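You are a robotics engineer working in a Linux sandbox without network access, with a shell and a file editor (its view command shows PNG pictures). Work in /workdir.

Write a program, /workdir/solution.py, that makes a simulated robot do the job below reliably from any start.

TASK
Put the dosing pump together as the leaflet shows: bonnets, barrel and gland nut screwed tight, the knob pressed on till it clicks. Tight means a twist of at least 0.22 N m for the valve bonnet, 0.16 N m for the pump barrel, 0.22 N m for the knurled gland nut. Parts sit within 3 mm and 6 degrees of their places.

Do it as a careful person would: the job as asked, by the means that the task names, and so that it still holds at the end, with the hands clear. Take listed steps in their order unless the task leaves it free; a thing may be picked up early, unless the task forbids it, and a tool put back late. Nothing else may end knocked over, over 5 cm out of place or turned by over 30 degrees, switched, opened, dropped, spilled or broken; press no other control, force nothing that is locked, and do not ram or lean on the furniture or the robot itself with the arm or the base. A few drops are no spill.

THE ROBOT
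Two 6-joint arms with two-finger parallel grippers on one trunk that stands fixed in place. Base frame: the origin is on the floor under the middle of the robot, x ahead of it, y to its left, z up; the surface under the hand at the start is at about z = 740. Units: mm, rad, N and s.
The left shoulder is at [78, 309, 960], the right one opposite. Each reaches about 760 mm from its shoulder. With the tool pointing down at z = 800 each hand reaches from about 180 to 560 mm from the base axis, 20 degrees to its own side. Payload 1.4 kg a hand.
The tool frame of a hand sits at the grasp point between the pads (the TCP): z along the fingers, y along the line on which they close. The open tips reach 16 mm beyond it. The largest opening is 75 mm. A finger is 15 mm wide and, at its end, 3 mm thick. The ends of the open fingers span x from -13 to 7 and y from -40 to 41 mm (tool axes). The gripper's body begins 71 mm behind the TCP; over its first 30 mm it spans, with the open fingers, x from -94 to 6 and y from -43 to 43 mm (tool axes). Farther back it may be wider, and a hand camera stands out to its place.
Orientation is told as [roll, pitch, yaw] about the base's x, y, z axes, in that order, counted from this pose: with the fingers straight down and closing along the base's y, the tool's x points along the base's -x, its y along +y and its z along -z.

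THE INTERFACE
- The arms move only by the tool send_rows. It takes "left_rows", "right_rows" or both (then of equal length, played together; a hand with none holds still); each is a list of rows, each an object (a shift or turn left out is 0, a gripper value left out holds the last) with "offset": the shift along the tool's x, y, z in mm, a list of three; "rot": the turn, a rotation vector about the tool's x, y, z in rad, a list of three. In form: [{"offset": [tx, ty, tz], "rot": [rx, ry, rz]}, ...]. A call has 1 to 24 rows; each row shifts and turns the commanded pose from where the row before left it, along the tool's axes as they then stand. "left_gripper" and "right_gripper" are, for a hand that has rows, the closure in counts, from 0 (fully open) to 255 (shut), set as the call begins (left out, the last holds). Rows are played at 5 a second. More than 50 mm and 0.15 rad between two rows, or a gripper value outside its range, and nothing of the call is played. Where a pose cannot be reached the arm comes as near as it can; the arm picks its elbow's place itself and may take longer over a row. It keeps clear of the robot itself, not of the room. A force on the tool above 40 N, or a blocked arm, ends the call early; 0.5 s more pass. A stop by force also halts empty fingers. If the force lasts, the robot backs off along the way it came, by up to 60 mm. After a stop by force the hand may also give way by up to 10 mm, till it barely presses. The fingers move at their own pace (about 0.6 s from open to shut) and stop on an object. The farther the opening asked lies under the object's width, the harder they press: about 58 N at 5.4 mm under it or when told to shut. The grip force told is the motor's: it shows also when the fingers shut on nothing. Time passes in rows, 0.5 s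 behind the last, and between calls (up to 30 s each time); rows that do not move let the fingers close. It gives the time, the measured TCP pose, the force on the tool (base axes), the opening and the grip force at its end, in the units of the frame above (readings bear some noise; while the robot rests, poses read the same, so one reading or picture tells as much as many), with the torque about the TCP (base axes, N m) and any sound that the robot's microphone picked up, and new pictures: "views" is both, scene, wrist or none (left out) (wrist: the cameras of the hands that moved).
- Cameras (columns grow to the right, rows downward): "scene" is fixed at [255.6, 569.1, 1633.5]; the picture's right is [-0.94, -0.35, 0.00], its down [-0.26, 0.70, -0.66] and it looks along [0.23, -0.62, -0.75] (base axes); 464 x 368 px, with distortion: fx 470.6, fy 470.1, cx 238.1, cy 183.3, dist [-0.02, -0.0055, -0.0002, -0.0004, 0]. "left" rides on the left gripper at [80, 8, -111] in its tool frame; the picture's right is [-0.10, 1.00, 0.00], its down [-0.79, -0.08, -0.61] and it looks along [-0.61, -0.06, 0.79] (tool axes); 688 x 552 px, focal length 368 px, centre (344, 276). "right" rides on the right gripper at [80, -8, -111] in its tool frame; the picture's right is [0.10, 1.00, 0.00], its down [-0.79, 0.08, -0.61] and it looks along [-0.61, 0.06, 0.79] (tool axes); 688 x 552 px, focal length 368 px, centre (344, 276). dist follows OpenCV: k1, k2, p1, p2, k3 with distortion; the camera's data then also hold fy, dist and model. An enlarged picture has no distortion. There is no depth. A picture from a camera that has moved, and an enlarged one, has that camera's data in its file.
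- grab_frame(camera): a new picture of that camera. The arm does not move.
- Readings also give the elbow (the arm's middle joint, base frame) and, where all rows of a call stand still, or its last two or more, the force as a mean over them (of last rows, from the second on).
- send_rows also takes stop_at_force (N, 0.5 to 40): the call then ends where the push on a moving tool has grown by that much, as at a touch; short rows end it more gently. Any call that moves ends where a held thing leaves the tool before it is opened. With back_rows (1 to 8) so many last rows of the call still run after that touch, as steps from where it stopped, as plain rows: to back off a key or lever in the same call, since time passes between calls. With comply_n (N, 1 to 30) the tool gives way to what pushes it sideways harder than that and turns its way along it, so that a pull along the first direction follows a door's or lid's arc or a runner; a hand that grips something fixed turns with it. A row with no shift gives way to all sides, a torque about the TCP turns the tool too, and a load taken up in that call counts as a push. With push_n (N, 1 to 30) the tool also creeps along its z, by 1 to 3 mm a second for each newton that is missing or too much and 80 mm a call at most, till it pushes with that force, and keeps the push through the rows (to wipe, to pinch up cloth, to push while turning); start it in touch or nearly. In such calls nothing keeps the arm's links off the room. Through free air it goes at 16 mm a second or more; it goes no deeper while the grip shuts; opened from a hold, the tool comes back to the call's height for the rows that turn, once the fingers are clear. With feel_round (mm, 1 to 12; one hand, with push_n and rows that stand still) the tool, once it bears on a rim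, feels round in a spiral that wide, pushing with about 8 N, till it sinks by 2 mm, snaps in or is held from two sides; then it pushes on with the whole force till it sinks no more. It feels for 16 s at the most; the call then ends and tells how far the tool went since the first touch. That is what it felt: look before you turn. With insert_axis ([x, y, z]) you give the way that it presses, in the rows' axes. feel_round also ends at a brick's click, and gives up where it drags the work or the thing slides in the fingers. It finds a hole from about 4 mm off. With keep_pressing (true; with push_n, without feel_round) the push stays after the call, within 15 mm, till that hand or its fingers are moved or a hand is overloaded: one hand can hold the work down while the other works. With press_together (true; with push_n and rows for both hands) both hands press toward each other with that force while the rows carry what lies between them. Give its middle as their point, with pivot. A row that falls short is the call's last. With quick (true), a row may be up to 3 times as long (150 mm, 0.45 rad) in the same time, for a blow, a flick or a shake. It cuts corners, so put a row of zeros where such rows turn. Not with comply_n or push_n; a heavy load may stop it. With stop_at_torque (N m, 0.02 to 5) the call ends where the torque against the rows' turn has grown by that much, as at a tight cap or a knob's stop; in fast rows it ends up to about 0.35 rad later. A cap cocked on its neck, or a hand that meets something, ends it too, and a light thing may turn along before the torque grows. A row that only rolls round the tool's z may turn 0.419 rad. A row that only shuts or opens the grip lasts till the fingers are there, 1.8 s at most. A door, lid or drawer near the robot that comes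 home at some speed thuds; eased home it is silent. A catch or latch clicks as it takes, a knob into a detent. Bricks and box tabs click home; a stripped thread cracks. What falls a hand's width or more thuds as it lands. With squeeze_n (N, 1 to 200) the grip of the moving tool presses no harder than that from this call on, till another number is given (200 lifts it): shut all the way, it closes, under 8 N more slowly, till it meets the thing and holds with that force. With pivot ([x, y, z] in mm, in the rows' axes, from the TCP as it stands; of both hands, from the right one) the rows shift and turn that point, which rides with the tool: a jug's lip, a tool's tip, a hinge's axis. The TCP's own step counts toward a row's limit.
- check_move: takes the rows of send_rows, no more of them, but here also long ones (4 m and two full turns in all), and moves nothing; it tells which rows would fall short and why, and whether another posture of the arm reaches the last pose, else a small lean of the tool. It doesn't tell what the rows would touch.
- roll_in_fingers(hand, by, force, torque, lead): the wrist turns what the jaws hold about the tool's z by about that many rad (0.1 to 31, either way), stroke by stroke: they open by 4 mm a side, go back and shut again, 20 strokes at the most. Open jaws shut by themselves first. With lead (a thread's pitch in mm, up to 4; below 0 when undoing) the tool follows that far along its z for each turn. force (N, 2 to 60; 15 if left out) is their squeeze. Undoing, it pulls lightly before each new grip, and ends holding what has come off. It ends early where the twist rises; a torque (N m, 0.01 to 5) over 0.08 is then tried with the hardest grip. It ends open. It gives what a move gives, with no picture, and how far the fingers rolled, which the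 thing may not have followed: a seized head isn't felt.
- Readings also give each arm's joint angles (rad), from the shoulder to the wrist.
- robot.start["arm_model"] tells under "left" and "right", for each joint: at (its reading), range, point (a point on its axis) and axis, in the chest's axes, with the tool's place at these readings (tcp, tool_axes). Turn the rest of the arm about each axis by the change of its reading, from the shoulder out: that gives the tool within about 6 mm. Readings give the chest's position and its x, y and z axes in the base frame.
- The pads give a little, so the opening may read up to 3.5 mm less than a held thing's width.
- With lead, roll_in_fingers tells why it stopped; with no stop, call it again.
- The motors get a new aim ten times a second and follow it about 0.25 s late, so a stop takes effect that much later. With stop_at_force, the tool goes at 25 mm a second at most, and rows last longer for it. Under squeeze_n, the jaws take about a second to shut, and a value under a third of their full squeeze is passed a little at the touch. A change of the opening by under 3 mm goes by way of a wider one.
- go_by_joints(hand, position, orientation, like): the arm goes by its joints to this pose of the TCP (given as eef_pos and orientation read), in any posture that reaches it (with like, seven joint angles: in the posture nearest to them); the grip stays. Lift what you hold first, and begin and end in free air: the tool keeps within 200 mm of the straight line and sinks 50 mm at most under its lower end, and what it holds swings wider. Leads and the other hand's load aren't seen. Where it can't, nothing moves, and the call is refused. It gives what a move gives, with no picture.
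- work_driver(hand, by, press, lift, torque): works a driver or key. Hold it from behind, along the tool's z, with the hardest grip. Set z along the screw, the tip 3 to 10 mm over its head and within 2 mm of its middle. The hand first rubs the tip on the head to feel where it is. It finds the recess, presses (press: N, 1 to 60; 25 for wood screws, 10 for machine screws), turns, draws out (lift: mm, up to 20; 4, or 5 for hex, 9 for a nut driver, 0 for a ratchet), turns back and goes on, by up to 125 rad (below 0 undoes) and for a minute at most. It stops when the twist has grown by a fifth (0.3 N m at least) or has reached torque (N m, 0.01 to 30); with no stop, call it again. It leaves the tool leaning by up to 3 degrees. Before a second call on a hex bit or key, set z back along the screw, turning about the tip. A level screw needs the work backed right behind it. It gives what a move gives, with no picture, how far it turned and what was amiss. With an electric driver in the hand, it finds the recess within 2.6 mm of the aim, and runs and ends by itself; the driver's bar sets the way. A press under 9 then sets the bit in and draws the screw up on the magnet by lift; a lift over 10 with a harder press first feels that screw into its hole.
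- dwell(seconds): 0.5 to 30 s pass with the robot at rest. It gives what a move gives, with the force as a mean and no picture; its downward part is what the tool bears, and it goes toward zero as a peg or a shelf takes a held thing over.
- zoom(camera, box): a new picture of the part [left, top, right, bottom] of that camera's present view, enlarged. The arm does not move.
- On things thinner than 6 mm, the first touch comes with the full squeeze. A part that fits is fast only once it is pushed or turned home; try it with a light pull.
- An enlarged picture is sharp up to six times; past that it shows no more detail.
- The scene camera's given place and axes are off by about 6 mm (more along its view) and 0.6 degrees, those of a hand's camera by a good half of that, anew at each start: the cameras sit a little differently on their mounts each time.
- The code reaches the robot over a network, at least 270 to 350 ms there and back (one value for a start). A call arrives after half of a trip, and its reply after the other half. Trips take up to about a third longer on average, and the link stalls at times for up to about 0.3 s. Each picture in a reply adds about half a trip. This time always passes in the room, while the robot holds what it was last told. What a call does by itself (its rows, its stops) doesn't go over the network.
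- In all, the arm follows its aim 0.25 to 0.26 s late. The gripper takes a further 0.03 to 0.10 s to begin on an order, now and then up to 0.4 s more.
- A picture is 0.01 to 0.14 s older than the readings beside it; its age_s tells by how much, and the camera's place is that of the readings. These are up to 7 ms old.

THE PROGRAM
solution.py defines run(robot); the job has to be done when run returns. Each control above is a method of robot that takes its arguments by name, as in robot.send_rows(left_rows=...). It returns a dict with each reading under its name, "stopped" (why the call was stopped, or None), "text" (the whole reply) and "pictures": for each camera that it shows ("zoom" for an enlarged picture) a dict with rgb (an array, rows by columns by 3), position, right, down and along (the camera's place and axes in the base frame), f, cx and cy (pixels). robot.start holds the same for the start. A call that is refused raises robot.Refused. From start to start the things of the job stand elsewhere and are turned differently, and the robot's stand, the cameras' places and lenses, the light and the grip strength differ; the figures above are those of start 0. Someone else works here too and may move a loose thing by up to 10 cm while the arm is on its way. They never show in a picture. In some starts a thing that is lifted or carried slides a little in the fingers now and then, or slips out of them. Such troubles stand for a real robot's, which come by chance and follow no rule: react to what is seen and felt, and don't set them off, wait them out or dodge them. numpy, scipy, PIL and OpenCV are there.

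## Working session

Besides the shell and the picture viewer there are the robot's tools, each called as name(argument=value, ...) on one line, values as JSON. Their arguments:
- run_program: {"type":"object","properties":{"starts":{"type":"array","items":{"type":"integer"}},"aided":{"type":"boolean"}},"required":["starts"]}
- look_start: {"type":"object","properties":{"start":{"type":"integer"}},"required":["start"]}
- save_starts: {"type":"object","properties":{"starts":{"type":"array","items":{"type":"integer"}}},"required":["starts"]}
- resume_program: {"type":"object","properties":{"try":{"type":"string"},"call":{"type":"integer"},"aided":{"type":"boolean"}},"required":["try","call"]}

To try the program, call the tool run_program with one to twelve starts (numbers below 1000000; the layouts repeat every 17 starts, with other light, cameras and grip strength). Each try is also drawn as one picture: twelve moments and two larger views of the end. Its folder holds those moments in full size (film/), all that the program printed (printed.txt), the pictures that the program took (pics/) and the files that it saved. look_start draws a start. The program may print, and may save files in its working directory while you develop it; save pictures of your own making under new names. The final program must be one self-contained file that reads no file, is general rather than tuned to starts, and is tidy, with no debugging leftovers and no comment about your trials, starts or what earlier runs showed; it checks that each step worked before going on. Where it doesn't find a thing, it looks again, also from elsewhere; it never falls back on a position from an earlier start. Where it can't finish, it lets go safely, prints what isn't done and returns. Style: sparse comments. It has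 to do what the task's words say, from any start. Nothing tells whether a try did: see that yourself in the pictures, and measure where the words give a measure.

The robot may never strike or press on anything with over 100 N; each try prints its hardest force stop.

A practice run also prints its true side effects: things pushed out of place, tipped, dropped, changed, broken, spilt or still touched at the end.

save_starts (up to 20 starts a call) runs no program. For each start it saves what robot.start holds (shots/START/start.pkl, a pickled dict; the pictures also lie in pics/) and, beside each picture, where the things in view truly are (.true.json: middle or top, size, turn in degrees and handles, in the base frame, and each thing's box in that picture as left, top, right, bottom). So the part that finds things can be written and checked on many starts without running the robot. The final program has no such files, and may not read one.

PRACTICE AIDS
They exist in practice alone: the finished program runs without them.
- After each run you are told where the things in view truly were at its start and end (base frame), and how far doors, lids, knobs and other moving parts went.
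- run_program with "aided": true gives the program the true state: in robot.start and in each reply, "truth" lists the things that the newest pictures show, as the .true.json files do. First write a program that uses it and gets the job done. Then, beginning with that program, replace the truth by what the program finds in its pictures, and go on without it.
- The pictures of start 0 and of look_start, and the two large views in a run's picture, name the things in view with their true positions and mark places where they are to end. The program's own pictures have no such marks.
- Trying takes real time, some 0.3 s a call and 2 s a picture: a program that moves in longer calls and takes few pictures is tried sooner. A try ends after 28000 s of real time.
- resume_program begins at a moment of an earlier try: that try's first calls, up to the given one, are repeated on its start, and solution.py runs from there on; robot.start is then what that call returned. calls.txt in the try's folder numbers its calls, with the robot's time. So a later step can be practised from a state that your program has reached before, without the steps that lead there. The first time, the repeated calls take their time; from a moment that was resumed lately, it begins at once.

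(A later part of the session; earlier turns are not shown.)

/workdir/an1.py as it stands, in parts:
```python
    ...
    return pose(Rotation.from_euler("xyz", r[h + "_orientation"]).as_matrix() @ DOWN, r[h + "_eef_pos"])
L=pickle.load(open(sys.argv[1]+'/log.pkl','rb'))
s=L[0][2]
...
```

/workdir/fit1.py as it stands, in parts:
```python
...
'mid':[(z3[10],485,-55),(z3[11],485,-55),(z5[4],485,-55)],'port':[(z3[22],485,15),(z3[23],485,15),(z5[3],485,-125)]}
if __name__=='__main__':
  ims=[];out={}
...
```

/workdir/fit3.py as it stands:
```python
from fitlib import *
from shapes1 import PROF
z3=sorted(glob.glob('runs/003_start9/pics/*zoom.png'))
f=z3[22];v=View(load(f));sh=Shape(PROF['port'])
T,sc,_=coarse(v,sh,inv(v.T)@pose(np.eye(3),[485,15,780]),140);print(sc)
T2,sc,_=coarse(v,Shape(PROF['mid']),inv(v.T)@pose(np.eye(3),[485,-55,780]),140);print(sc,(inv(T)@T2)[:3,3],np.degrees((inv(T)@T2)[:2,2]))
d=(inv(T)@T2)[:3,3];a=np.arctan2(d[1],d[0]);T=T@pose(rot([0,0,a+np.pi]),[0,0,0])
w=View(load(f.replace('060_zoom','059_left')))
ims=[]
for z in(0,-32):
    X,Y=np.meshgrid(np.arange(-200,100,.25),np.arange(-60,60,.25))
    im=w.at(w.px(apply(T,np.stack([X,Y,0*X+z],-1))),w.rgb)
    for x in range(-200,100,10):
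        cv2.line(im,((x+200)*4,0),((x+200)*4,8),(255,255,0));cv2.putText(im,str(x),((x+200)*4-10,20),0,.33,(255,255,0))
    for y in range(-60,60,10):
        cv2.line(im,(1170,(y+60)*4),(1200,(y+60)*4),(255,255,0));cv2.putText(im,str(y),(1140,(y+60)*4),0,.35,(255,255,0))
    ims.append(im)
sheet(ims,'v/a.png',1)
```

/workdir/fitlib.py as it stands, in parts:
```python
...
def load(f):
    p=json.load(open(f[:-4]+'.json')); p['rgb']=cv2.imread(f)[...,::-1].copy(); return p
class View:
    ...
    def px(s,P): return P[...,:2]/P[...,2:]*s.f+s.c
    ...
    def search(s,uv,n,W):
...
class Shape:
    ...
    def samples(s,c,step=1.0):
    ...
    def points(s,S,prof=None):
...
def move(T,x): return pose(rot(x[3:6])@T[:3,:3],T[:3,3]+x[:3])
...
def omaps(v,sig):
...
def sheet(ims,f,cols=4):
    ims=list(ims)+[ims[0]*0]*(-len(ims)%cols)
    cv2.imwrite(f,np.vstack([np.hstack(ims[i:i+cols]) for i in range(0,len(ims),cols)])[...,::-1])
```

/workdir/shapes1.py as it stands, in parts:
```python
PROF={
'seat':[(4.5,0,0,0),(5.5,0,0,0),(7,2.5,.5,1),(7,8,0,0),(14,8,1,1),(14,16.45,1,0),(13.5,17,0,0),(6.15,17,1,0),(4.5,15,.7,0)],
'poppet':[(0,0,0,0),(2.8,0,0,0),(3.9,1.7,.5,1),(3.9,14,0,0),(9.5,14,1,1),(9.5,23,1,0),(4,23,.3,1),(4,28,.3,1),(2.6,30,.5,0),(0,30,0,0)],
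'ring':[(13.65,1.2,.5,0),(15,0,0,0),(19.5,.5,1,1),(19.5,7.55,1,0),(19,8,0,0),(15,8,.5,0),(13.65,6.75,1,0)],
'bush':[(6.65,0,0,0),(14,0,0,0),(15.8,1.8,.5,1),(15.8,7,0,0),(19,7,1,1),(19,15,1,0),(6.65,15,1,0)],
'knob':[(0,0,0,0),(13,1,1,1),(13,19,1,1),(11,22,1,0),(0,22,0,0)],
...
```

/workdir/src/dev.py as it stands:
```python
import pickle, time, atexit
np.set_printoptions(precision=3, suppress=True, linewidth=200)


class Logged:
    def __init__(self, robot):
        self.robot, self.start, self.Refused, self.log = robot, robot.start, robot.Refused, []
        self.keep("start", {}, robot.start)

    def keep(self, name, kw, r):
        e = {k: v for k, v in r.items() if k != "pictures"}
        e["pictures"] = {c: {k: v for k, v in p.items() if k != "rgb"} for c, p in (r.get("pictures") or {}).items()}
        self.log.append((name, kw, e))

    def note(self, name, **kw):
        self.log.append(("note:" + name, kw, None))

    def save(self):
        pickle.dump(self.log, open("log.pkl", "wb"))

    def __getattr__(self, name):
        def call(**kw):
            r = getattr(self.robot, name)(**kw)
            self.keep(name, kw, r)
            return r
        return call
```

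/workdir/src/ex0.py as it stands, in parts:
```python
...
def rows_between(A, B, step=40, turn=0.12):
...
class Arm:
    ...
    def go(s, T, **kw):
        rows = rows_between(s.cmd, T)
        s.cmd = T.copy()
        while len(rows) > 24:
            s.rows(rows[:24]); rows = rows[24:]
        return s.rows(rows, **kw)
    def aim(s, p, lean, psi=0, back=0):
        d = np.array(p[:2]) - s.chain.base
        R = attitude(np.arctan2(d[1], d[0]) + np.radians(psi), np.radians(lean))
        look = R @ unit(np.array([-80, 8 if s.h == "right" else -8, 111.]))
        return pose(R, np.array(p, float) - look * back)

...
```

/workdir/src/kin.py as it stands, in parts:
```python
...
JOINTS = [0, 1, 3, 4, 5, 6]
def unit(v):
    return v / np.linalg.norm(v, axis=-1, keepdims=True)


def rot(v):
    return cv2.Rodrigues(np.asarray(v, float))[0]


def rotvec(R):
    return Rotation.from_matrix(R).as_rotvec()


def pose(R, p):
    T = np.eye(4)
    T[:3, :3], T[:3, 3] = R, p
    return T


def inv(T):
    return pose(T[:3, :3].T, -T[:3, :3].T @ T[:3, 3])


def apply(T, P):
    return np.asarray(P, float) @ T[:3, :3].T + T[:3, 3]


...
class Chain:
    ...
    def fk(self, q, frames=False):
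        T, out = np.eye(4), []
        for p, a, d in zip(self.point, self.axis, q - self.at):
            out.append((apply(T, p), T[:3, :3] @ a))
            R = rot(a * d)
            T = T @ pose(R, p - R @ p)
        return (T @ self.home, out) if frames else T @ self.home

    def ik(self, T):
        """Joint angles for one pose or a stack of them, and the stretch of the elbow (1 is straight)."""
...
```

View /workdir/v/a.png

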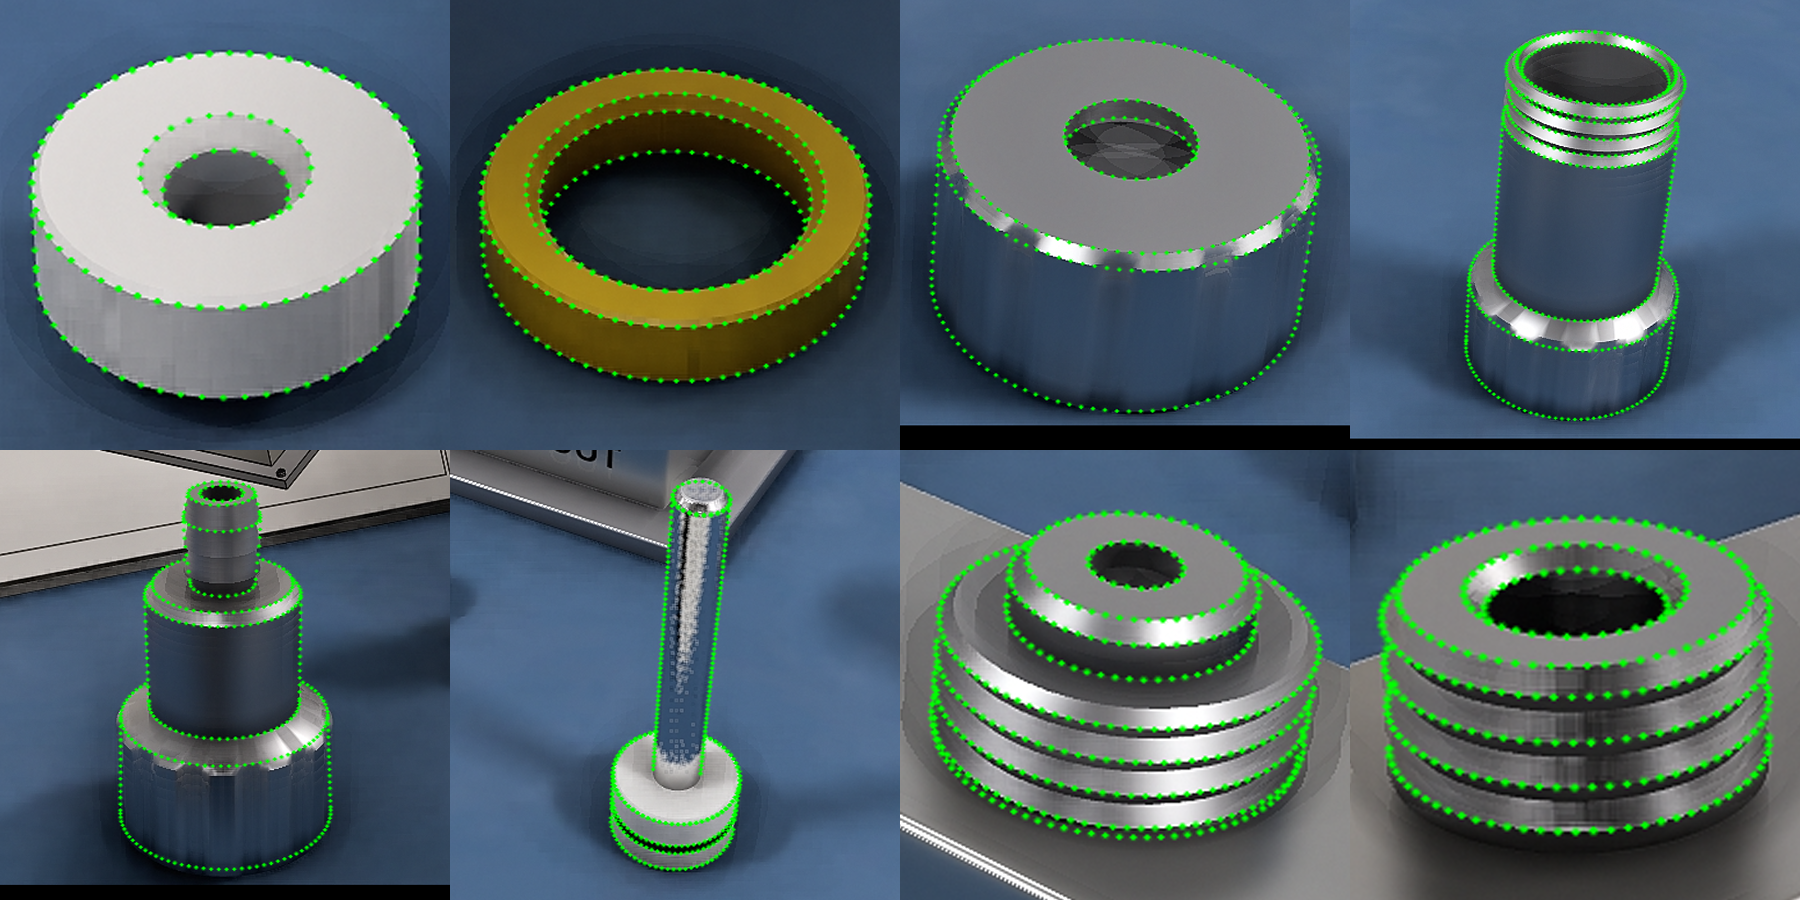

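```bash
cd /workdir; rm v/a.png; ls runs/003_start9/pics/05[89]* runs/003_start9/pics/060*; sed -i "s/f.replace('060_zoom','059_left')/glob.glob('runs\/003_start9\/pics\/05[89]_left.png')[0]/" fit3.py; python3 fit3.py
```

```text
runs/003_start9/pics/058_left.json
runs/003_start9/pics/058_left.png
runs/003_start9/pics/060_zoom.json
runs/003_start9/pics/060_zoom.png
0.7058514275782405
0.6951675957816428 [  0.04 -78.23  -1.41] [0.02 0.08]
```

View /workdir/v/a.png

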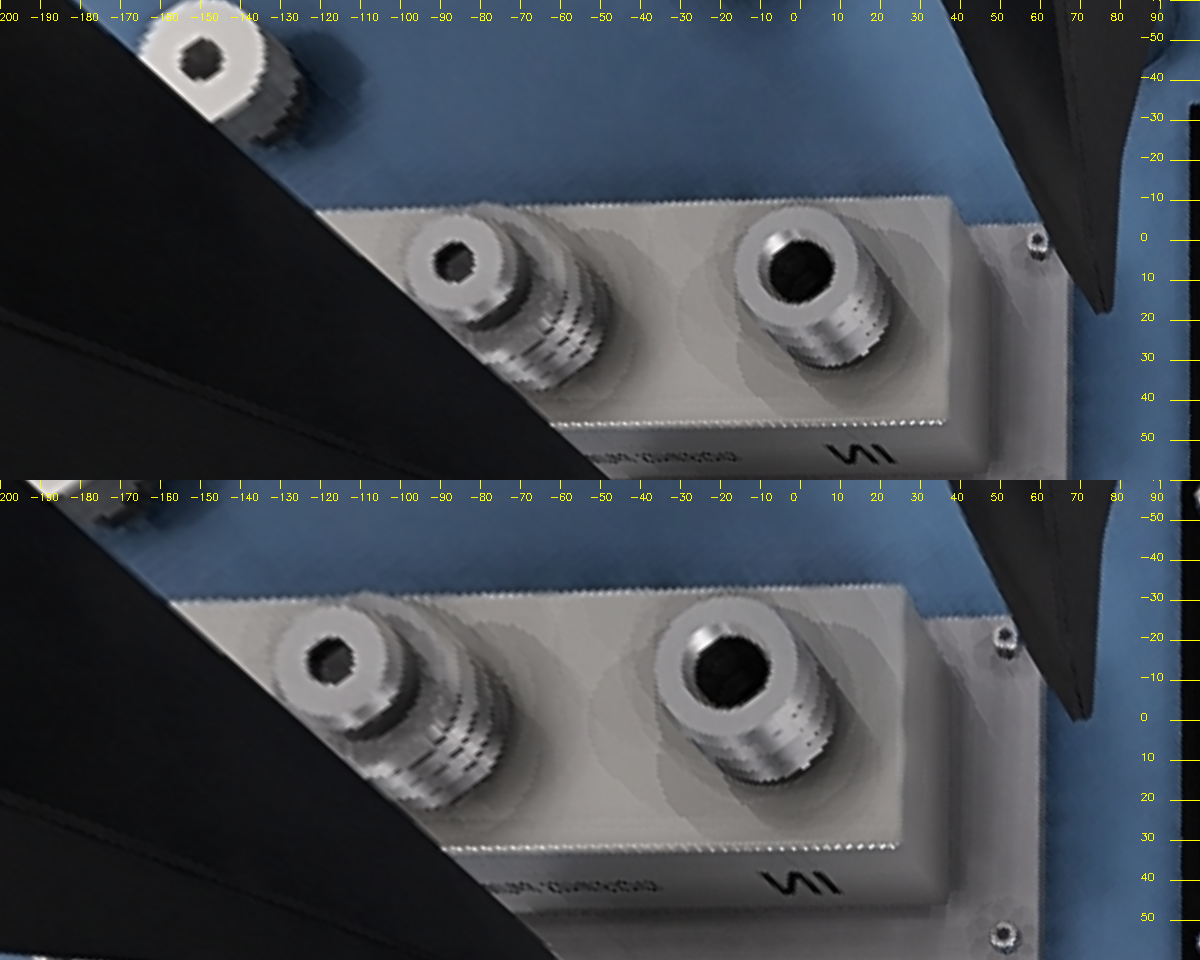

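```bash
cd /workdir
cat > ex4.py <<'EOF'
def run(robot):
    robot = Logged(robot)
    try:
        L, R = Arm(robot, "left"), Arm(robot, "right")
        rng = np.random.default_rng(2)
        L.go(L.aim((200, 560, 980), 0)); R.go(R.aim((200, -560, 980), 0))
        for arm in (R, L):
            n = 0
            home = arm.cmd.copy()
            while n < 22:
                at = np.array([485., -55, 780]) + rng.normal(size=3) * [60, 90, 0] + ([0, 0, 0] if n % 2 else [0, -150 if arm is R else 200, 0])
                T = arm.aim(at, rng.uniform(-15, 42), rng.uniform(-100, 100), rng.uniform(100, 260))
                q, s = arm.chain.ik(T)
                cam = apply(T, [80, 0, -111])
                if s > .985 or s < .45 or T[2, 3] < 885 or cam[2] < 900 or T[0, 3] > 560 or (q < arm.chain.range[:, 0] + .1).any() or (q > arm.chain.range[:, 1] - .1).any(): continue
                rows = rows_between(arm.cmd, T, 45, .14)
                if len(rows) > 19: continue
                if "short" in robot.check_move(**{arm.h + "_rows": rows})["text"]: continue
                arm.cmd = T
                arm.rows(rows + [{}] * 5)
                arm.rows([{}] * 2, views="wrist")
                n += 1
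            arm.go(home)
    finally:
        robot.save()
EOF
cat src/kin.py src/dev.py src/ex0.py ex4.py > solution.py
```

```text
(no output)
```

run_program(starts=[9,26,43,60])

```text
start 9: the program ran to its end; ended at 254 s after 136 calls; force stops 0; side effects: none; picture: runs/006_start9/film.png
truly, at the start (base frame, mm): valve seat middle [375.0, 286.0, 748.0], turned 92.0 degrees; poppet middle [362.0, 175.0, 755.0], turned 103.0 degrees; valve spring middle [535.0, 148.0, 766.0], turned 13.0 degrees; valve seat middle [610.0, 293.0, 748.0], turned 155.0 degrees; poppet middle [676.0, 157.0, 755.0], turned -136.0 degrees; valve spring middle [432.0, 138.0, 748.0], turned -117.0 degrees; seal ring middle [354.0, 99.0, 744.0], turned 173.0 degrees; piston middle [341.0, -214.0, 792.0], turned 167.0 degrees; guide bush middle [581.0, -176.0, 748.0], turned -19.0 degrees; valve bonnet middle [602.0, 91.0, 775.0], turned -133.0 degrees; valve bonnet middle [633.0, -22.0, 775.0], turned 177.0 degrees; pump barrel middle [437.0, -311.0, 780.0], turned -96.0 degrees; knurled gland nut middle [483.0, -452.0, 752.0], turned 164.0 degrees; rod knob middle [378.0, -98.0, 751.0], turned 109.0 degrees
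truly, at the end (base frame, mm): valve seat middle [375.0, 286.0, 748.0], turned 92.0 degrees; poppet middle [362.0, 175.0, 755.0], turned 103.0 degrees; valve spring middle [535.0, 148.0, 766.0], turned 13.0 degrees; valve seat middle [610.0, 293.0, 748.0], turned 155.0 degrees; poppet middle [676.0, 157.0, 755.0], turned -136.0 degrees; valve spring middle [432.0, 138.0, 748.0], turned -117.0 degrees; seal ring middle [354.0, 99.0, 744.0], turned 173.0 degrees; piston middle [341.0, -214.0, 792.0], turned 167.0 degrees; guide bush middle [581.0, -176.0, 748.0], turned -19.0 degrees; valve bonnet middle [602.0, 91.0, 775.0], turned -133.0 degrees; valve bonnet middle [633.0, -22.0, 775.0], turned 177.0 degrees; pump barrel middle [437.0, -311.0, 780.0], turned -96.0 degrees; knurled gland nut middle [483.0, -452.0, 752.0], turned 164.0 degrees; rod knob middle [378.0, -98.0, 751.0], turned 109.0 degrees

start 26: the program ran to its end; ended at 257 s after 136 calls; force stops 0; side effects: none; picture: runs/006_start26/film.png
truly, at the start (base frame, mm): valve seat middle [375.0, 286.0, 748.0], turned 92.0 degrees; poppet middle [362.0, 175.0, 755.0], turned 103.0 degrees; valve spring middle [535.0, 148.0, 766.0], turned 13.0 degrees; valve seat middle [610.0, 293.0, 748.0], turned 155.0 degrees; poppet middle [676.0, 157.0, 755.0], turned -136.0 degrees; valve spring middle [432.0, 138.0, 748.0], turned -117.0 degrees; seal ring middle [354.0, 99.0, 744.0], turned 173.0 degrees; piston middle [341.0, -214.0, 792.0], turned 167.0 degrees; guide bush middle [581.0, -176.0, 748.0], turned -19.0 degrees; valve bonnet middle [602.0, 91.0, 775.0], turned -133.0 degrees; valve bonnet middle [633.0, -22.0, 775.0], turned 177.0 degrees; pump barrel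 middle [437.0, -311.0, 780.0], turned -96.0 degrees; knurled gland nut middle [483.0, -452.0, 752.0], turned 164.0 degrees; rod knob middle [378.0, -98.0, 751.0], turned 109.0 degrees
truly, at the end (base frame, mm): poppet middle [362.0, 175.0, 755.0], turned 103.0 degrees; valve spring middle [535.0, 148.0, 766.0], turned 13.0 degrees; valve seat middle [610.0, 293.0, 748.0], turned 155.0 degrees; poppet middle [676.0, 157.0, 755.0], turned -136.0 degrees; valve spring middle [432.0, 138.0, 748.0], turned -117.0 degrees; seal ring middle [354.0, 99.0, 744.0], turned 173.0 degrees; piston middle [341.0, -214.0, 792.0], turned 167.0 degrees; guide bush middle [581.0, -176.0, 748.0], turned -19.0 degrees; valve bonnet middle [602.0, 91.0, 775.0], turned -133.0 degrees; valve bonnet middle [633.0, -22.0, 775.0], turned 177.0 degrees; pump barrel middle [437.0, -311.0, 780.0], turned -96.0 degrees; knurled gland nut middle [483.0, -452.0, 752.0], turned 164.0 degrees; rod knob middle [378.0, -98.0, 751.0], turned 109.0 degrees

start 43: the program ran to its end; ended at 261 s after 136 calls; force stops 0; side effects: none; picture: runs/006_start43/film.png
truly, at the start (base frame, mm): valve seat middle [375.0, 286.0, 748.0], turned 92.0 degrees; poppet middle [362.0, 175.0, 755.0], turned 103.0 degrees; valve spring middle [535.0, 148.0, 766.0], turned 13.0 degrees; valve seat middle [610.0, 293.0, 748.0], turned 155.0 degrees; poppet middle [676.0, 157.0, 755.0], turned -136.0 degrees; valve spring middle [432.0, 137.0, 748.0], turned -117.0 degrees; seal ring middle [354.0, 99.0, 744.0], turned 173.0 degrees; piston middle [341.0, -214.0, 792.0], turned 167.0 degrees; guide bush middle [581.0, -177.0, 748.0], turned -19.0 degrees; valve bonnet middle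 [602.0, 91.0, 775.0], turned -133.0 degrees; valve bonnet middle [633.0, -22.0, 775.0], turned 177.0 degrees; pump barrel middle [437.0, -311.0, 780.0], turned -96.0 degrees; knurled gland nut middle [482.0, -452.0, 752.0], turned 164.0 degrees; rod knob middle [378.0, -98.0, 751.0], turned 109.0 degrees
truly, at the end (base frame, mm): valve seat middle [375.0, 286.0, 748.0], turned 92.0 degrees; poppet middle [362.0, 175.0, 755.0], turned 103.0 degrees; valve spring middle [535.0, 148.0, 766.0], turned 13.0 degrees; valve seat middle [610.0, 293.0, 748.0], turned 155.0 degrees; poppet middle [676.0, 157.0, 755.0], turned -136.0 degrees; valve spring middle [432.0, 137.0, 748.0], turned -117.0 degrees; seal ring middle [354.0, 99.0, 744.0], turned 173.0 degrees; piston middle [341.0, -214.0, 792.0], turned 167.0 degrees; guide bush middle [581.0, -177.0, 748.0], turned -19.0 degrees; valve bonnet middle [602.0, 91.0, 775.0], turned -133.0 degrees; valve bonnet middle [633.0, -22.0, 775.0], turned 177.0 degrees; pump barrel middle [437.0, -311.0, 780.0], turned -96.0 degrees; knurled gland nut middle [482.0, -452.0, 752.0], turned 164.0 degrees; rod knob middle [378.0, -98.0, 751.0], turned 109.0 degrees

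start 60: the program ran to its end; ended at 259 s after 136 calls; force stops 0; side effects: none; picture: runs/006_start60/film.png
truly, at the start (base frame, mm): valve seat middle [375.0, 286.0, 748.0], turned 92.0 degrees; poppet middle [362.0, 175.0, 755.0], turned 103.0 degrees; valve spring middle [535.0, 148.0, 766.0], turned 13.0 degrees; valve seat middle [610.0, 293.0, 748.0], turned 155.0 degrees; poppet middle [676.0, 157.0, 755.0], turned -136.0 degrees; valve spring middle [432.0, 137.0, 748.0], turned -117.0 degrees; seal ring middle [354.0, 99.0, 744.0], turned 173.0 degrees; piston middle [341.0, -214.0, 792.0], turned 167.0 degrees; guide bush middle [581.0, -177.0, 748.0], turned -19.0 degrees; valve bonnet middle [602.0, 91.0, 775.0], turned -133.0 degrees; valve bonnet middle [633.0, -22.0, 775.0], turned 177.0 degrees; pump barrel middle [437.0, -311.0, 780.0], turned -96.0 degrees; knurled gland nut middle [482.0, -452.0, 752.0], turned 164.0 degrees; rod knob middle [378.0, -98.0, 751.0], turned 109.0 degrees
truly, at the end (base frame, mm): valve spring middle [535.0, 148.0, 766.0], turned 13.0 degrees; poppet middle [676.0, 157.0, 755.0], turned -136.0 degrees; valve spring middle [432.0, 137.0, 748.0], turned -117.0 degrees; seal ring middle [354.0, 99.0, 744.0], turned 173.0 degrees; piston middle [341.0, -214.0, 792.0], turned 167.0 degrees; guide bush middle [581.0, -177.0, 748.0], turned -19.0 degrees; valve bonnet middle [602.0, 91.0, 775.0], turned -133.0 degrees; valve bonnet middle [633.0, -22.0, 775.0], turned 177.0 degrees; pump barrel middle [437.0, -311.0, 780.0], turned -96.0 degrees; knurled gland nut middle [482.0, -452.0, 752.0], turned 164.0 degrees; rod knob middle [378.0, -98.0, 751.0], turned 109.0 degrees
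```

```bash
ls /workdir/runs
```

```text
002_start9
003_start9
004_start26
004_start43
004_start9
005_start9
006_start26
006_start43
006_start60
006_start9
```

```bash
cd /workdir; cat > bundle.py <<'EOF'
from fitlib import *
import fitlib
from shapes1 import PROF
import scipy.sparse as sp, scipy.sparse.linalg as spl
SH={k:Shape(v) for k,v in PROF.items()}
PARTS=[('seat',375,286),('seat',610,293),('poppet',362,175),('poppet',676,157),('ring',354,99),('piston',341,-214),('bush',581,-176),('bonnet',602,91),('bonnet',633,-22),('barrel',437,-311),('nut',483,-452),('knob',378,-98)]
# params: per part dx,dy,dz,scale ; pump: x,y,yaw,spacing,zport,zmid,sport,smid, bx,by,bz,px,py,pz
NP=len(PARTS)*4
G0=np.r_[np.zeros(NP),486,-57,np.pi/2,78,36,36,0,0,107,28,36,135,45,8]
def wpts(G,i,P):
    g=G[NP:]
    if i<len(PARTS): return P*(1+G[4*i+3])+[PARTS[i][1]+G[4*i],PARTS[i][2]+G[4*i+1],740+G[4*i+2]]
    k=i-len(PARTS);Tp=pose(rot([0,0,g[2]]),[g[0],g[1],740])
    if k<3: return apply(Tp,P*(1+g[7 if k==1 else 6])+[(k-1)*g[3],0,g[5 if k==1 else 4]])
    return apply(Tp,P*(g[8:11] if k==3 else g[11:14]))
def boxedges(n1,n2):
    P=[];D=[]
    for s in(1,-1):
        t=np.linspace(-.95,.95,n1);P.append(np.c_[t,0*t+s,0*t+1]);D.append(np.tile([1,0,0],(n1,1)))
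        t=np.linspace(-.9,.9,n2);P.append(np.c_[0*t+s,t,0*t+1]);D.append(np.tile([0,1,0],(n2,1)))
    return np.vstack(P),np.vstack(D)
NO=len(PARTS)+5
def feats(v,G,Tc,step=2.):
    out=[];eye=Tc[:3,3];Ti=inv(Tc);g=G[NP:];Tp=pose(rot([0,0,g[2]]),[g[0],g[1],740])
    for i in range(NO):
        k=i-len(PARTS)
        if k<3:
            sh=SH[PARTS[i][0] if k<0 else 'mid' if k==1 else 'port']
            o=wpts(G,i,np.zeros(3));c=eye-o
            if k>=0:c=Tp[:3,:3].T@c
            oc=apply(Ti,o)
            if oc[2]<60 or np.abs(oc[:2]/oc[2]).max()>1.1: continue
            S=sh.samples(c,max(step,oc[2]/v.f*2.5));P,D=sh.points(S);w=S[:,3]
            if v.f<500: w=w*(w>=.7)
        else:
            P,D=boxedges(50,15);w=np.ones(len(P))*.5
        W=wpts(G,i,P);C=apply(Ti,W)
        uv=v.px(C);t=unit(v.px(apply(Ti,wpts(G,i,P+.001*D)))-uv);n=t[:,::-1]*[1,-1]
        ok=(uv>3).all(1)&(uv<[684,548]).all(1)&(C[:,2]>30)&(w>0)
        ok[ok]=v.mask[uv[ok,1].astype(int),uv[ok,0].astype(int)]>0
        if k==4 or k<0:
            Q=apply(inv(Tp),W[:,None]+np.arange(2,200,3.)[:,None]*unit(eye-W)[:,None])
            ok&=~((np.abs(Q[...,:2])<g[8:10]).all(-1)&(Q[...,2]<g[10])).any(1)
        if ok.sum()>5: out.append((i,P[ok],uv[ok],n[ok],w[ok]))
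    return out
def corr(v,G,Tc,W):
    C=[];tot=0
    for i,P,uv,n,w in feats(v,G,Tc):
        off,g=v.search(uv,n,W);C.append((i,P,uv+off[:,None]*n,n,w*g/(g+.06)));tot+=w.sum()
    return C,tot
def res(v,G,Tc,C):
    Ti=inv(Tc);return np.concatenate([((v.px(apply(Ti,wpts(G,i,P)))-tg)*n).sum(1) for i,P,tg,n,w in C])
def fitcam(v,G,Tc,Ws):
    for W in Ws:
        C,tot=corr(v,G,Tc,W);w0=np.concatenate([c[4] for c in C])
        for it in range(3):
            r=res(v,G,Tc,C);J=np.stack([(res(v,G,move(Tc,e*1e-4),C)-r)/1e-4 for e in np.eye(6)],1);w=w0/(1+(r/(W*.3))**2)
            Tc=move(Tc,-np.linalg.solve(J.T@(J*w[:,None])+np.diag([.1,.1,.1,300,300,300]),J.T@(w*r)))
    return Tc,(w0*np.exp(-.5*r**2)).sum()/tot
def init(v,G,T0):
    rad=40;O=omaps(v,2);O=np.pad(O-O.mean(0)*.7,((0,0),(rad+2,rad+2),(rad+2,rad+2)));cand=[]
    F=feats(v,G,T0,4);UV=np.vstack([f[2] for f in F]);n=np.vstack([f[3] for f in F]);w=np.concatenate([f[4] for f in F])
    Pc=np.vstack([apply(inv(T0),wpts(G,f[0],f[1])) for f in F]);b=np.round(np.arctan2(n[:,1],n[:,0])/np.pi*8).astype(int)%8
    for ro in(-.06,-.03,0,.03,.06):
      for dz in(-10,0,10):
        M=pose(rot([0,0,ro]),[0,0,dz]);uv=np.clip(v.px(apply(M,Pc)),0,[687,551]);acc=np.zeros((rad+1,rad+1),np.float32)
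        for (a,c),o,ww in zip(np.round(uv).astype(int)+2,b,w): acc+=ww*O[o,c:c+2*rad+1:2,a:a+2*rad+1:2]
        j,i=np.unravel_index(acc.argmax(),acc.shape);d=(np.array([i,j])*2-rad)/v.f
        cand.append((acc.max(),T0@inv(pose(rot([-d[1],d[0],0]),[0,0,0])@M)))
    cand.sort(key=lambda c:-c[0])
    return max((fitcam(v,G,T,(10,7,5,3,2)) for _,T in cand[:2]),key=lambda r:r[1])
def views(run):
    L=pickle.load(open(run+'/log.pkl','rb'));out=[]
    for h in('right','left'):
        es=[e for n,kw,e in L[1:] if e and h in e['pictures']];fs=sorted(glob.glob(f'{run}/pics/*_{h}.png'))[1:]
        vs=[View(load(f)) for f in fs]
        m=(np.percentile([v.rgb.max(-1) for v in vs],40,axis=0)<75).astype(np.uint8);m[:200]=0
        m=1-cv2.dilate(cv2.morphologyEx(m,cv2.MORPH_CLOSE,np.ones((25,25))),np.ones((9,9)))
        for v,e in zip(vs,es): v.mask=m;v.h=h;v.e=e;out.append(v)
    return out,L
def bundle(vs,G,Ts,Ws):
    pw=np.r_[np.tile([10,10,1e3,1e3],len(PARTS)),np.full(14,.1)]
    for W in Ws:
        Cs=[corr(v,G,T,W)[0] for v,T in zip(vs,Ts)]
        for it in range(2):
            A=np.diag(pw);b=pw*(G-G0);keep=[]
            for v,T,C in zip(vs,Ts,Cs):
                r=res(v,G,T,C);w=np.concatenate([c[4] for c in C])/(1+(r/(W*.3))**2)
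                Jc=np.stack([(res(v,G,move(T,e*1e-4),C)-r)/1e-4 for e in np.eye(6)],1)
                Jg=np.zeros((len(r),len(G)));o=0
                for c in C:
                    m=len(c[1])
                    for k in(range(4*c[0],4*c[0]+4) if c[0]<len(PARTS) else range(NP,len(G))):
                        Jg[o:o+m,k]=(res(v,G+np.eye(len(G))[k]*1e-5,T,[c])-r[o:o+m])/1e-5
                    o+=m
                Hc=np.linalg.inv(Jc.T@(Jc*w[:,None]));B=Jg.T@(Jc*w[:,None]);bc=Jc.T@(w*r)
                A+=Jg.T@(Jg*w[:,None])-B@Hc@B.T;b+=Jg.T@(w*r)-B@Hc@bc;keep.append((Hc,B,bc))
            d=-np.linalg.solve(A,b);G=G+d
            Ts=[move(T,-Hc@(bc+B.T@d)) for T,(Hc,B,bc) in zip(Ts,keep)]
    return G,Ts
if __name__=='__main__':
    run=sys.argv[1];vs,L=views(run)
    try: G=pickle.load(open('v/G.pkl','rb'))
    except: G=G0.copy()
    R=[init(v,G,v.T) for v in vs];print(np.round([r[1] for r in R],2))
    good=[i for i,r in enumerate(R) if r[1]>.8*np.median([r[1] for r in R])]
    G,Ts=bundle([vs[i] for i in good],G,[R[i][0] for i in good],(8,6,5,4,3,2,2))
    R2=[fitcam(v,G,Ts[good.index(i)],(2,)) if i in good else init(v,G,v.T) for i,v in enumerate(vs)];print(np.round([r[1] for r in R2],2))
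    for p,g in zip(PARTS,G[:NP].reshape(-1,4)):print(p[0],g*[1,1,1,100],end='; ')
    print(G[NP:]*np.r_[1,1,57.3,1,1,1,100,100,np.ones(6)])
    if run.endswith('t9'): pickle.dump(G,open('v/G.pkl','wb'))
    pickle.dump([(v.h,v.e,v.T,T,s) for v,(T,s) in zip(vs,R2)],open(run+'/cams.pkl','wb'))
    ims=[]
    for i in(0,30):
        im=vs[i].rgb.copy()
        for f in feats(vs[i],G,R2[i][0]):
            for p in f[2]: cv2.circle(im,tuple(np.round(p*16).astype(int)),10,(0,255,0),-1,cv2.LINE_AA,4)
        ims.append(im)
    sheet(ims,'v/a.png',2)
EOF
export OMP_NUM_THREADS=1; time python3 bundle.py runs/006_start9
```

```text
[0.65 0.59 0.54 0.55 0.63 0.65 0.65 0.46 0.65 0.59 0.57 0.66 0.6  0.65 0.54 0.51 0.59 0.47 0.61 0.61 0.65 0.64 0.69 0.48 0.65 0.53 0.6  0.61 0.7  0.59 0.62 0.5  0.6  0.53 0.65 0.53 0.54 0.57 0.6
 0.6  0.69 0.72 0.58 0.65]
[0.69 0.65 0.59 0.6  0.67 0.69 0.68 0.58 0.69 0.63 0.63 0.69 0.65 0.7  0.6  0.56 0.63 0.52 0.65 0.65 0.7  0.7  0.75 0.53 0.72 0.61 0.67 0.66 0.72 0.63 0.66 0.61 0.64 0.67 0.73 0.59 0.62 0.68 0.7
 0.67 0.74 0.77 0.65 0.7 ]
seat [ 0.27 -0.22 -0.01 -0.28]; seat [-0.63 -0.21 -0.04 -0.77]; poppet [-0.35 -0.21  0.   -1.62]; poppet [ 0.04  0.13 -0.   -4.24]; ring [-0.51  0.01 -0.   -0.75]; piston [ 0.1  -0.14  0.01 -1.79]; bush [-0.07 -0.36 -0.03 -0.34]; bonnet [ 0.87  0.33  0.05 -1.23]; bonnet [ 0.71  0.39  0.04 -1.51]; barrel [-0.12  0.46  0.01 -0.1 ]; nut [-0.61  0.03 -0.02  1.51]; knob [ 0.3  -0.22 -0.01 -1.36]; [485.68 -55.59  90.01  78.56  36.39  35.77  -0.28  -4.81 104.39  29.84  38.03 135.6   46.14   6.17]
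real	2m46.442s
user	2m38.456s
sys	0m3.194s
```

View /workdir/v/a.png

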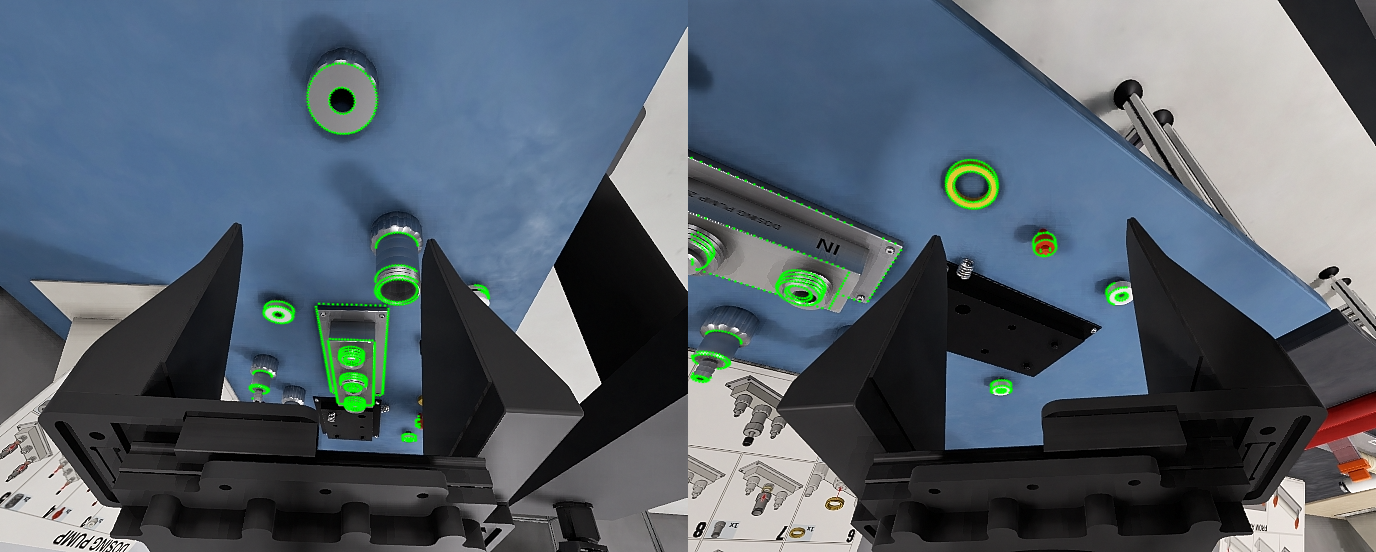

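```bash
cd /workdir; export OMP_NUM_THREADS=1; (python3 bundle.py runs/006_start26 | tail -1 &  python3 bundle.py runs/006_start43 | tail -1 ; wait)
```

```text
seat [ 0.22 -0.23 -0.01  0.86]; seat [-0.87 -0.32 -0.04  1.05]; poppet [-0.23 -0.07  0.   -3.44]; poppet [ 0.13  0.12  0.01 -6.26]; ring [-0.49  0.15  0.   -0.19]; piston [ 0.05 -0.16 -0.   -1.27]; bush [-0.21 -0.37 -0.06  0.61]; bonnet [ 1.04  0.38  0.05 -1.53]; bonnet [ 0.59  0.22  0.05 -1.71]; barrel [-0.01  0.5   0.02 -0.25]; nut [-0.53 -0.05 -0.02  1.64]; knob [ 0.3  -0.2   0.   -2.81]; [485.32 -53.89  90.09  79.04  36.96  36.16  -2.42  -6.67 103.83  29.98  38.36 133.94  46.25   6.24]
seat [ 0.27 -0.19 -0.01 -0.32]; seat [-0.8  -0.25 -0.04 -0.77]; poppet [-0.24 -0.08  0.   -1.9 ]; poppet [-0.09  0.13 -0.01 -4.34]; ring [-0.54  0.25  0.   -0.48]; piston [ 0.11 -0.15 -0.   -1.2 ]; bush [-0.2  -0.48 -0.04  0.71]; bonnet [ 1.05  0.32  0.05 -1.47]; bonnet [ 0.6   0.14  0.04 -1.61]; barrel [ 0.05  0.47  0.01 -0.28]; nut [-0.54  0.01 -0.02  1.66]; knob [ 0.33 -0.2   0.01 -2.31]; [485.4  -54.46  90.03  78.82  36.6   36.32  -0.26  -5.79 103.37  29.88  38.41 134.44  46.29   6.45]
```

```bash
cd /workdir; cat > an2.py <<'EOF'
from fitlib import *
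from scipy.optimize import least_squares
def grav(fr,T):
    # lever arms (m) of gravity on: elbow, wrist, tool
    out=np.zeros((6,3))
    pts=[fr[2][0],fr[3][0],apply(T,[-44,0,-110])]
    for j,(p,a) in enumerate(fr):
        for k,(x,first) in enumerate(zip(pts,(1,2,5))):
            if j<=first: out[j,k]=a@np.cross((x-p)/1000,[0,0,-1])
    return out
for run in sys.argv[1:]:
  L=pickle.load(open(run+'/log.pkl','rb'));s=L[0][2];cams=pickle.load(open(run+'/cams.pkl','rb'))
  for h in('right','left'):
    c=Chain(s['arm_model'][h],np.array(s['chest position']))
    D=[];last=c.at
    for hh,e,Tr,Tt,sc in cams:
        if hh!=h: continue
        q=np.array(e[h+'_joint angles'])[JOINTS];T,fr=c.fk(q,True)
        D.append((q,fr,Tr,Tt,grav(fr,T),np.sign(q-last),T));last=q
    def pred(x,d):
        q,fr,Tr,Tt,g,sg,_=d
        dq=x[:6]+x[12:18]*(g@[.3,.6,1])+x[18:24]*sg+x[30:36]*(q-[0,.5,1.5,.7,1.57,0])
        M=pose(rot(x[27:30]),x[24:27]*100)
        for (p,a),t in zip(fr,dq): R=rot(a*t);M=M@pose(R,p-R@p)
        return M@Tr@pose(rot(x[9:12]),x[6:9]*100)
    def rs(x):
        out=[]
        for d in D:
            P=pred(x,d);E=inv(P)@d[3];k=np.array([0,0,200.])
            out.append(np.r_[apply(E,k)-k,np.degrees(rotvec(E[:3,:3]))])
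        return np.array(out)
    print(run,h,'raw',rs(np.zeros(36)).std(0),rs(np.zeros(36)).mean(0))
    for name,idx in(('off+mount',range(12)),('+grav',range(18)),('+backlash',range(24)),('+base',range(30)),('+gain',list(range(24))+list(range(30,36)))):
        idx=list(idx)
        def f(y):
            x=np.zeros(36);x[idx]=y;return np.r_[(rs(x)/[.4,.4,.4,.1,.1,.1]).ravel(),y/np.where((np.array(idx)>8)&(np.array(idx)<12),.006,.05)]
        y=least_squares(f,np.zeros(len(idx)),loss='soft_l1').x;x=np.zeros(36);x[idx]=y
        print('  ',name,rs(x).std(0))
        if name in('+backlash',): print('      off',np.degrees(x[:6]),'mount',x[6:9]*100,np.degrees(x[9:12]),'\n      grav',np.degrees(x[12:18]),'bl',np.degrees(x[18:24]))
        if name=='+gain': print('      gain',x[30:]*100)
EOF
python3 an2.py runs/006_start9 runs/006_start26 runs/006_start43
```

```text
runs/006_start9 right raw [4.03 2.52 2.36 1.49 1.15 1.3 ] [ 5.9   1.73 -3.17 -0.96  0.6  -2.58]
   off+mount [2.24 1.42 1.59 0.21 0.15 0.16]
   +grav [1.89 1.32 1.45 0.14 0.16 0.18]
   +backlash [1.92 1.27 1.39 0.15 0.12 0.19]
      off [ 0.97 -1.91  0.86 -2.76  1.51 -1.53] mount [ 6.48 -0.17 -5.07] [-0.37 -0.19 -0.25] 
      grav [-0.    1.31  2.63  1.7  12.71 -0.  ] bl [-0.09  0.    0.04 -0.02 -0.06 -0.06]
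   +base [0.69 0.28 0.91 0.12 0.09 0.11]
   +gain [1.32 1.05 1.49 0.14 0.16 0.18]
      gain [ 0.75  0.75 -1.27 -0.73 -1.23  0.21]
runs/006_start9 left raw [4.44 2.81 2.88 1.6  1.09 1.11] [ 1.72 -2.45 -1.77  1.07 -1.02 -0.56]
   off+mount [2.45 1.96 2.19 0.43 0.46 0.27]
   +grav [2.25 1.56 1.97 0.42 0.48 0.28]
   +backlash [2.29 1.78 1.79 0.41 0.47 0.29]
      off [-1.31  1.58 -1.91  1.73 -1.92 -1.46] mount [ 1.14  2.31 -0.99] [-0.25 -0.15 -0.07] 
      grav [-0.   -0.99  2.77  7.95  2.63 -0.  ] bl [-0.19 -0.13  0.01  0.07 -0.01 -0.08]
   +base [0.96 1.27 1.75 0.32 0.5  0.25]
   +gain [2.24 1.75 1.78 0.4  0.47 0.28]
      gain [-0.36 -1.12  0.03  0.78 -0.83 -0.19]
runs/006_start26 right raw [4.15 2.82 2.54 1.38 1.09 1.18] [ 5.68  0.28  1.2  -0.3   0.89 -2.68]
   off+mount [1.96 1.68 1.59 0.32 0.17 0.11]
   +grav [1.6  1.62 1.4  0.27 0.17 0.13]
   +backlash [1.61 1.56 1.33 0.29 0.18 0.15]
      off [ 0.91 -1.92  0.78 -2.31  1.49 -1.8 ] mount [5.68 0.17 0.07] [ 0.28 -0.07 -0.17] 
      grav [ 0.    1.51  1.86  0.02 15.08 -0.  ] bl [-0.02  0.03  0.09 -0.   -0.02 -0.02]
   +base [0.5  0.67 0.52 0.29 0.15 0.08]
   +gain [1.19 1.39 1.3  0.27 0.21 0.16]
      gain [ 0.89  2.07 -0.74 -1.09 -1.59  0.27]
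runs/006_start26 left raw [4.63 2.85 2.6  1.74 1.02 1.12] [-0.72 -6.5  -1.04  1.36 -1.03 -0.94]
   off+mount [2.32 1.87 1.52 0.3  0.29 0.2 ]
   +grav [2.1  1.48 1.34 0.27 0.32 0.23]
   +backlash [1.99 1.56 1.21 0.27 0.31 0.23]
      off [-1.39  1.62 -4.19  2.3  -2.04 -1.14] mount [-0.75 -2.23  1.26] [ 0.04 -0.26 -0.11] 
      grav [ 0.   -1.19  7.38  4.96  3.75 -0.  ] bl [-0.14 -0.05  0.07  0.08 -0.03 -0.07]
   +base [0.76 0.77 1.16 0.2  0.26 0.19]
   +gain [1.95 1.56 1.2  0.26 0.3  0.21]
      gain [-0.41 -1.96  0.48  1.02 -1.25 -0.17]
runs/006_start43 right raw [3.92 2.87 2.5  1.46 1.15 1.32] [ 3.03 -0.38 -0.73 -0.68  0.86 -2.75]
   off+mount [2.   1.94 1.52 0.32 0.16 0.19]
   +grav [1.66 1.82 1.27 0.26 0.17 0.22]
   +backlash [1.74 1.79 1.3  0.26 0.16 0.2 ]
      off [ 0.99 -2.13  0.78 -2.95  1.52 -1.81] mount [ 3.03 -0.83 -2.95] [-0.15 -0.12 -0.17] 
      grav [ 0.    1.56  3.55  0.02 11.87  0.  ] bl [-0.05 -0.01  0.04 -0.   -0.08 -0.  ]
   +base [0.65 1.21 0.52 0.25 0.14 0.18]
   +gain [1.15 1.5  1.48 0.26 0.18 0.16]
      gain [ 0.92  0.91 -1.81 -1.3  -0.78  0.27]
runs/006_start43 left raw [4.48 2.93 1.78 1.74 1.02 1.14] [ 3.87 -4.79  1.34  0.79 -0.75 -0.76]
   off+mount [1.71 1.61 1.1  0.21 0.21 0.12]
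   +grav [1.44 1.33 0.9  0.18 0.24 0.16]
   +backlash [1.31 1.4  0.74 0.19 0.21 0.17]
      off [-1.25  1.32 -2.12  1.91 -2.06 -1.06] mount [ 2.73 -1.17  2.36] [-0.48  0.1   0.07] 
      grav [ 0.   -0.59  2.9   7.87  1.85  0.  ] bl [-0.11 -0.08  0.06  0.04 -0.01 -0.04]
   +base [0.48 0.48 0.5  0.12 0.13 0.1 ]
   +gain [1.23 1.38 0.72 0.19 0.21 0.14]
      gain [-0.36  0.24  0.57  1.04 -0.77 -0.27]
```

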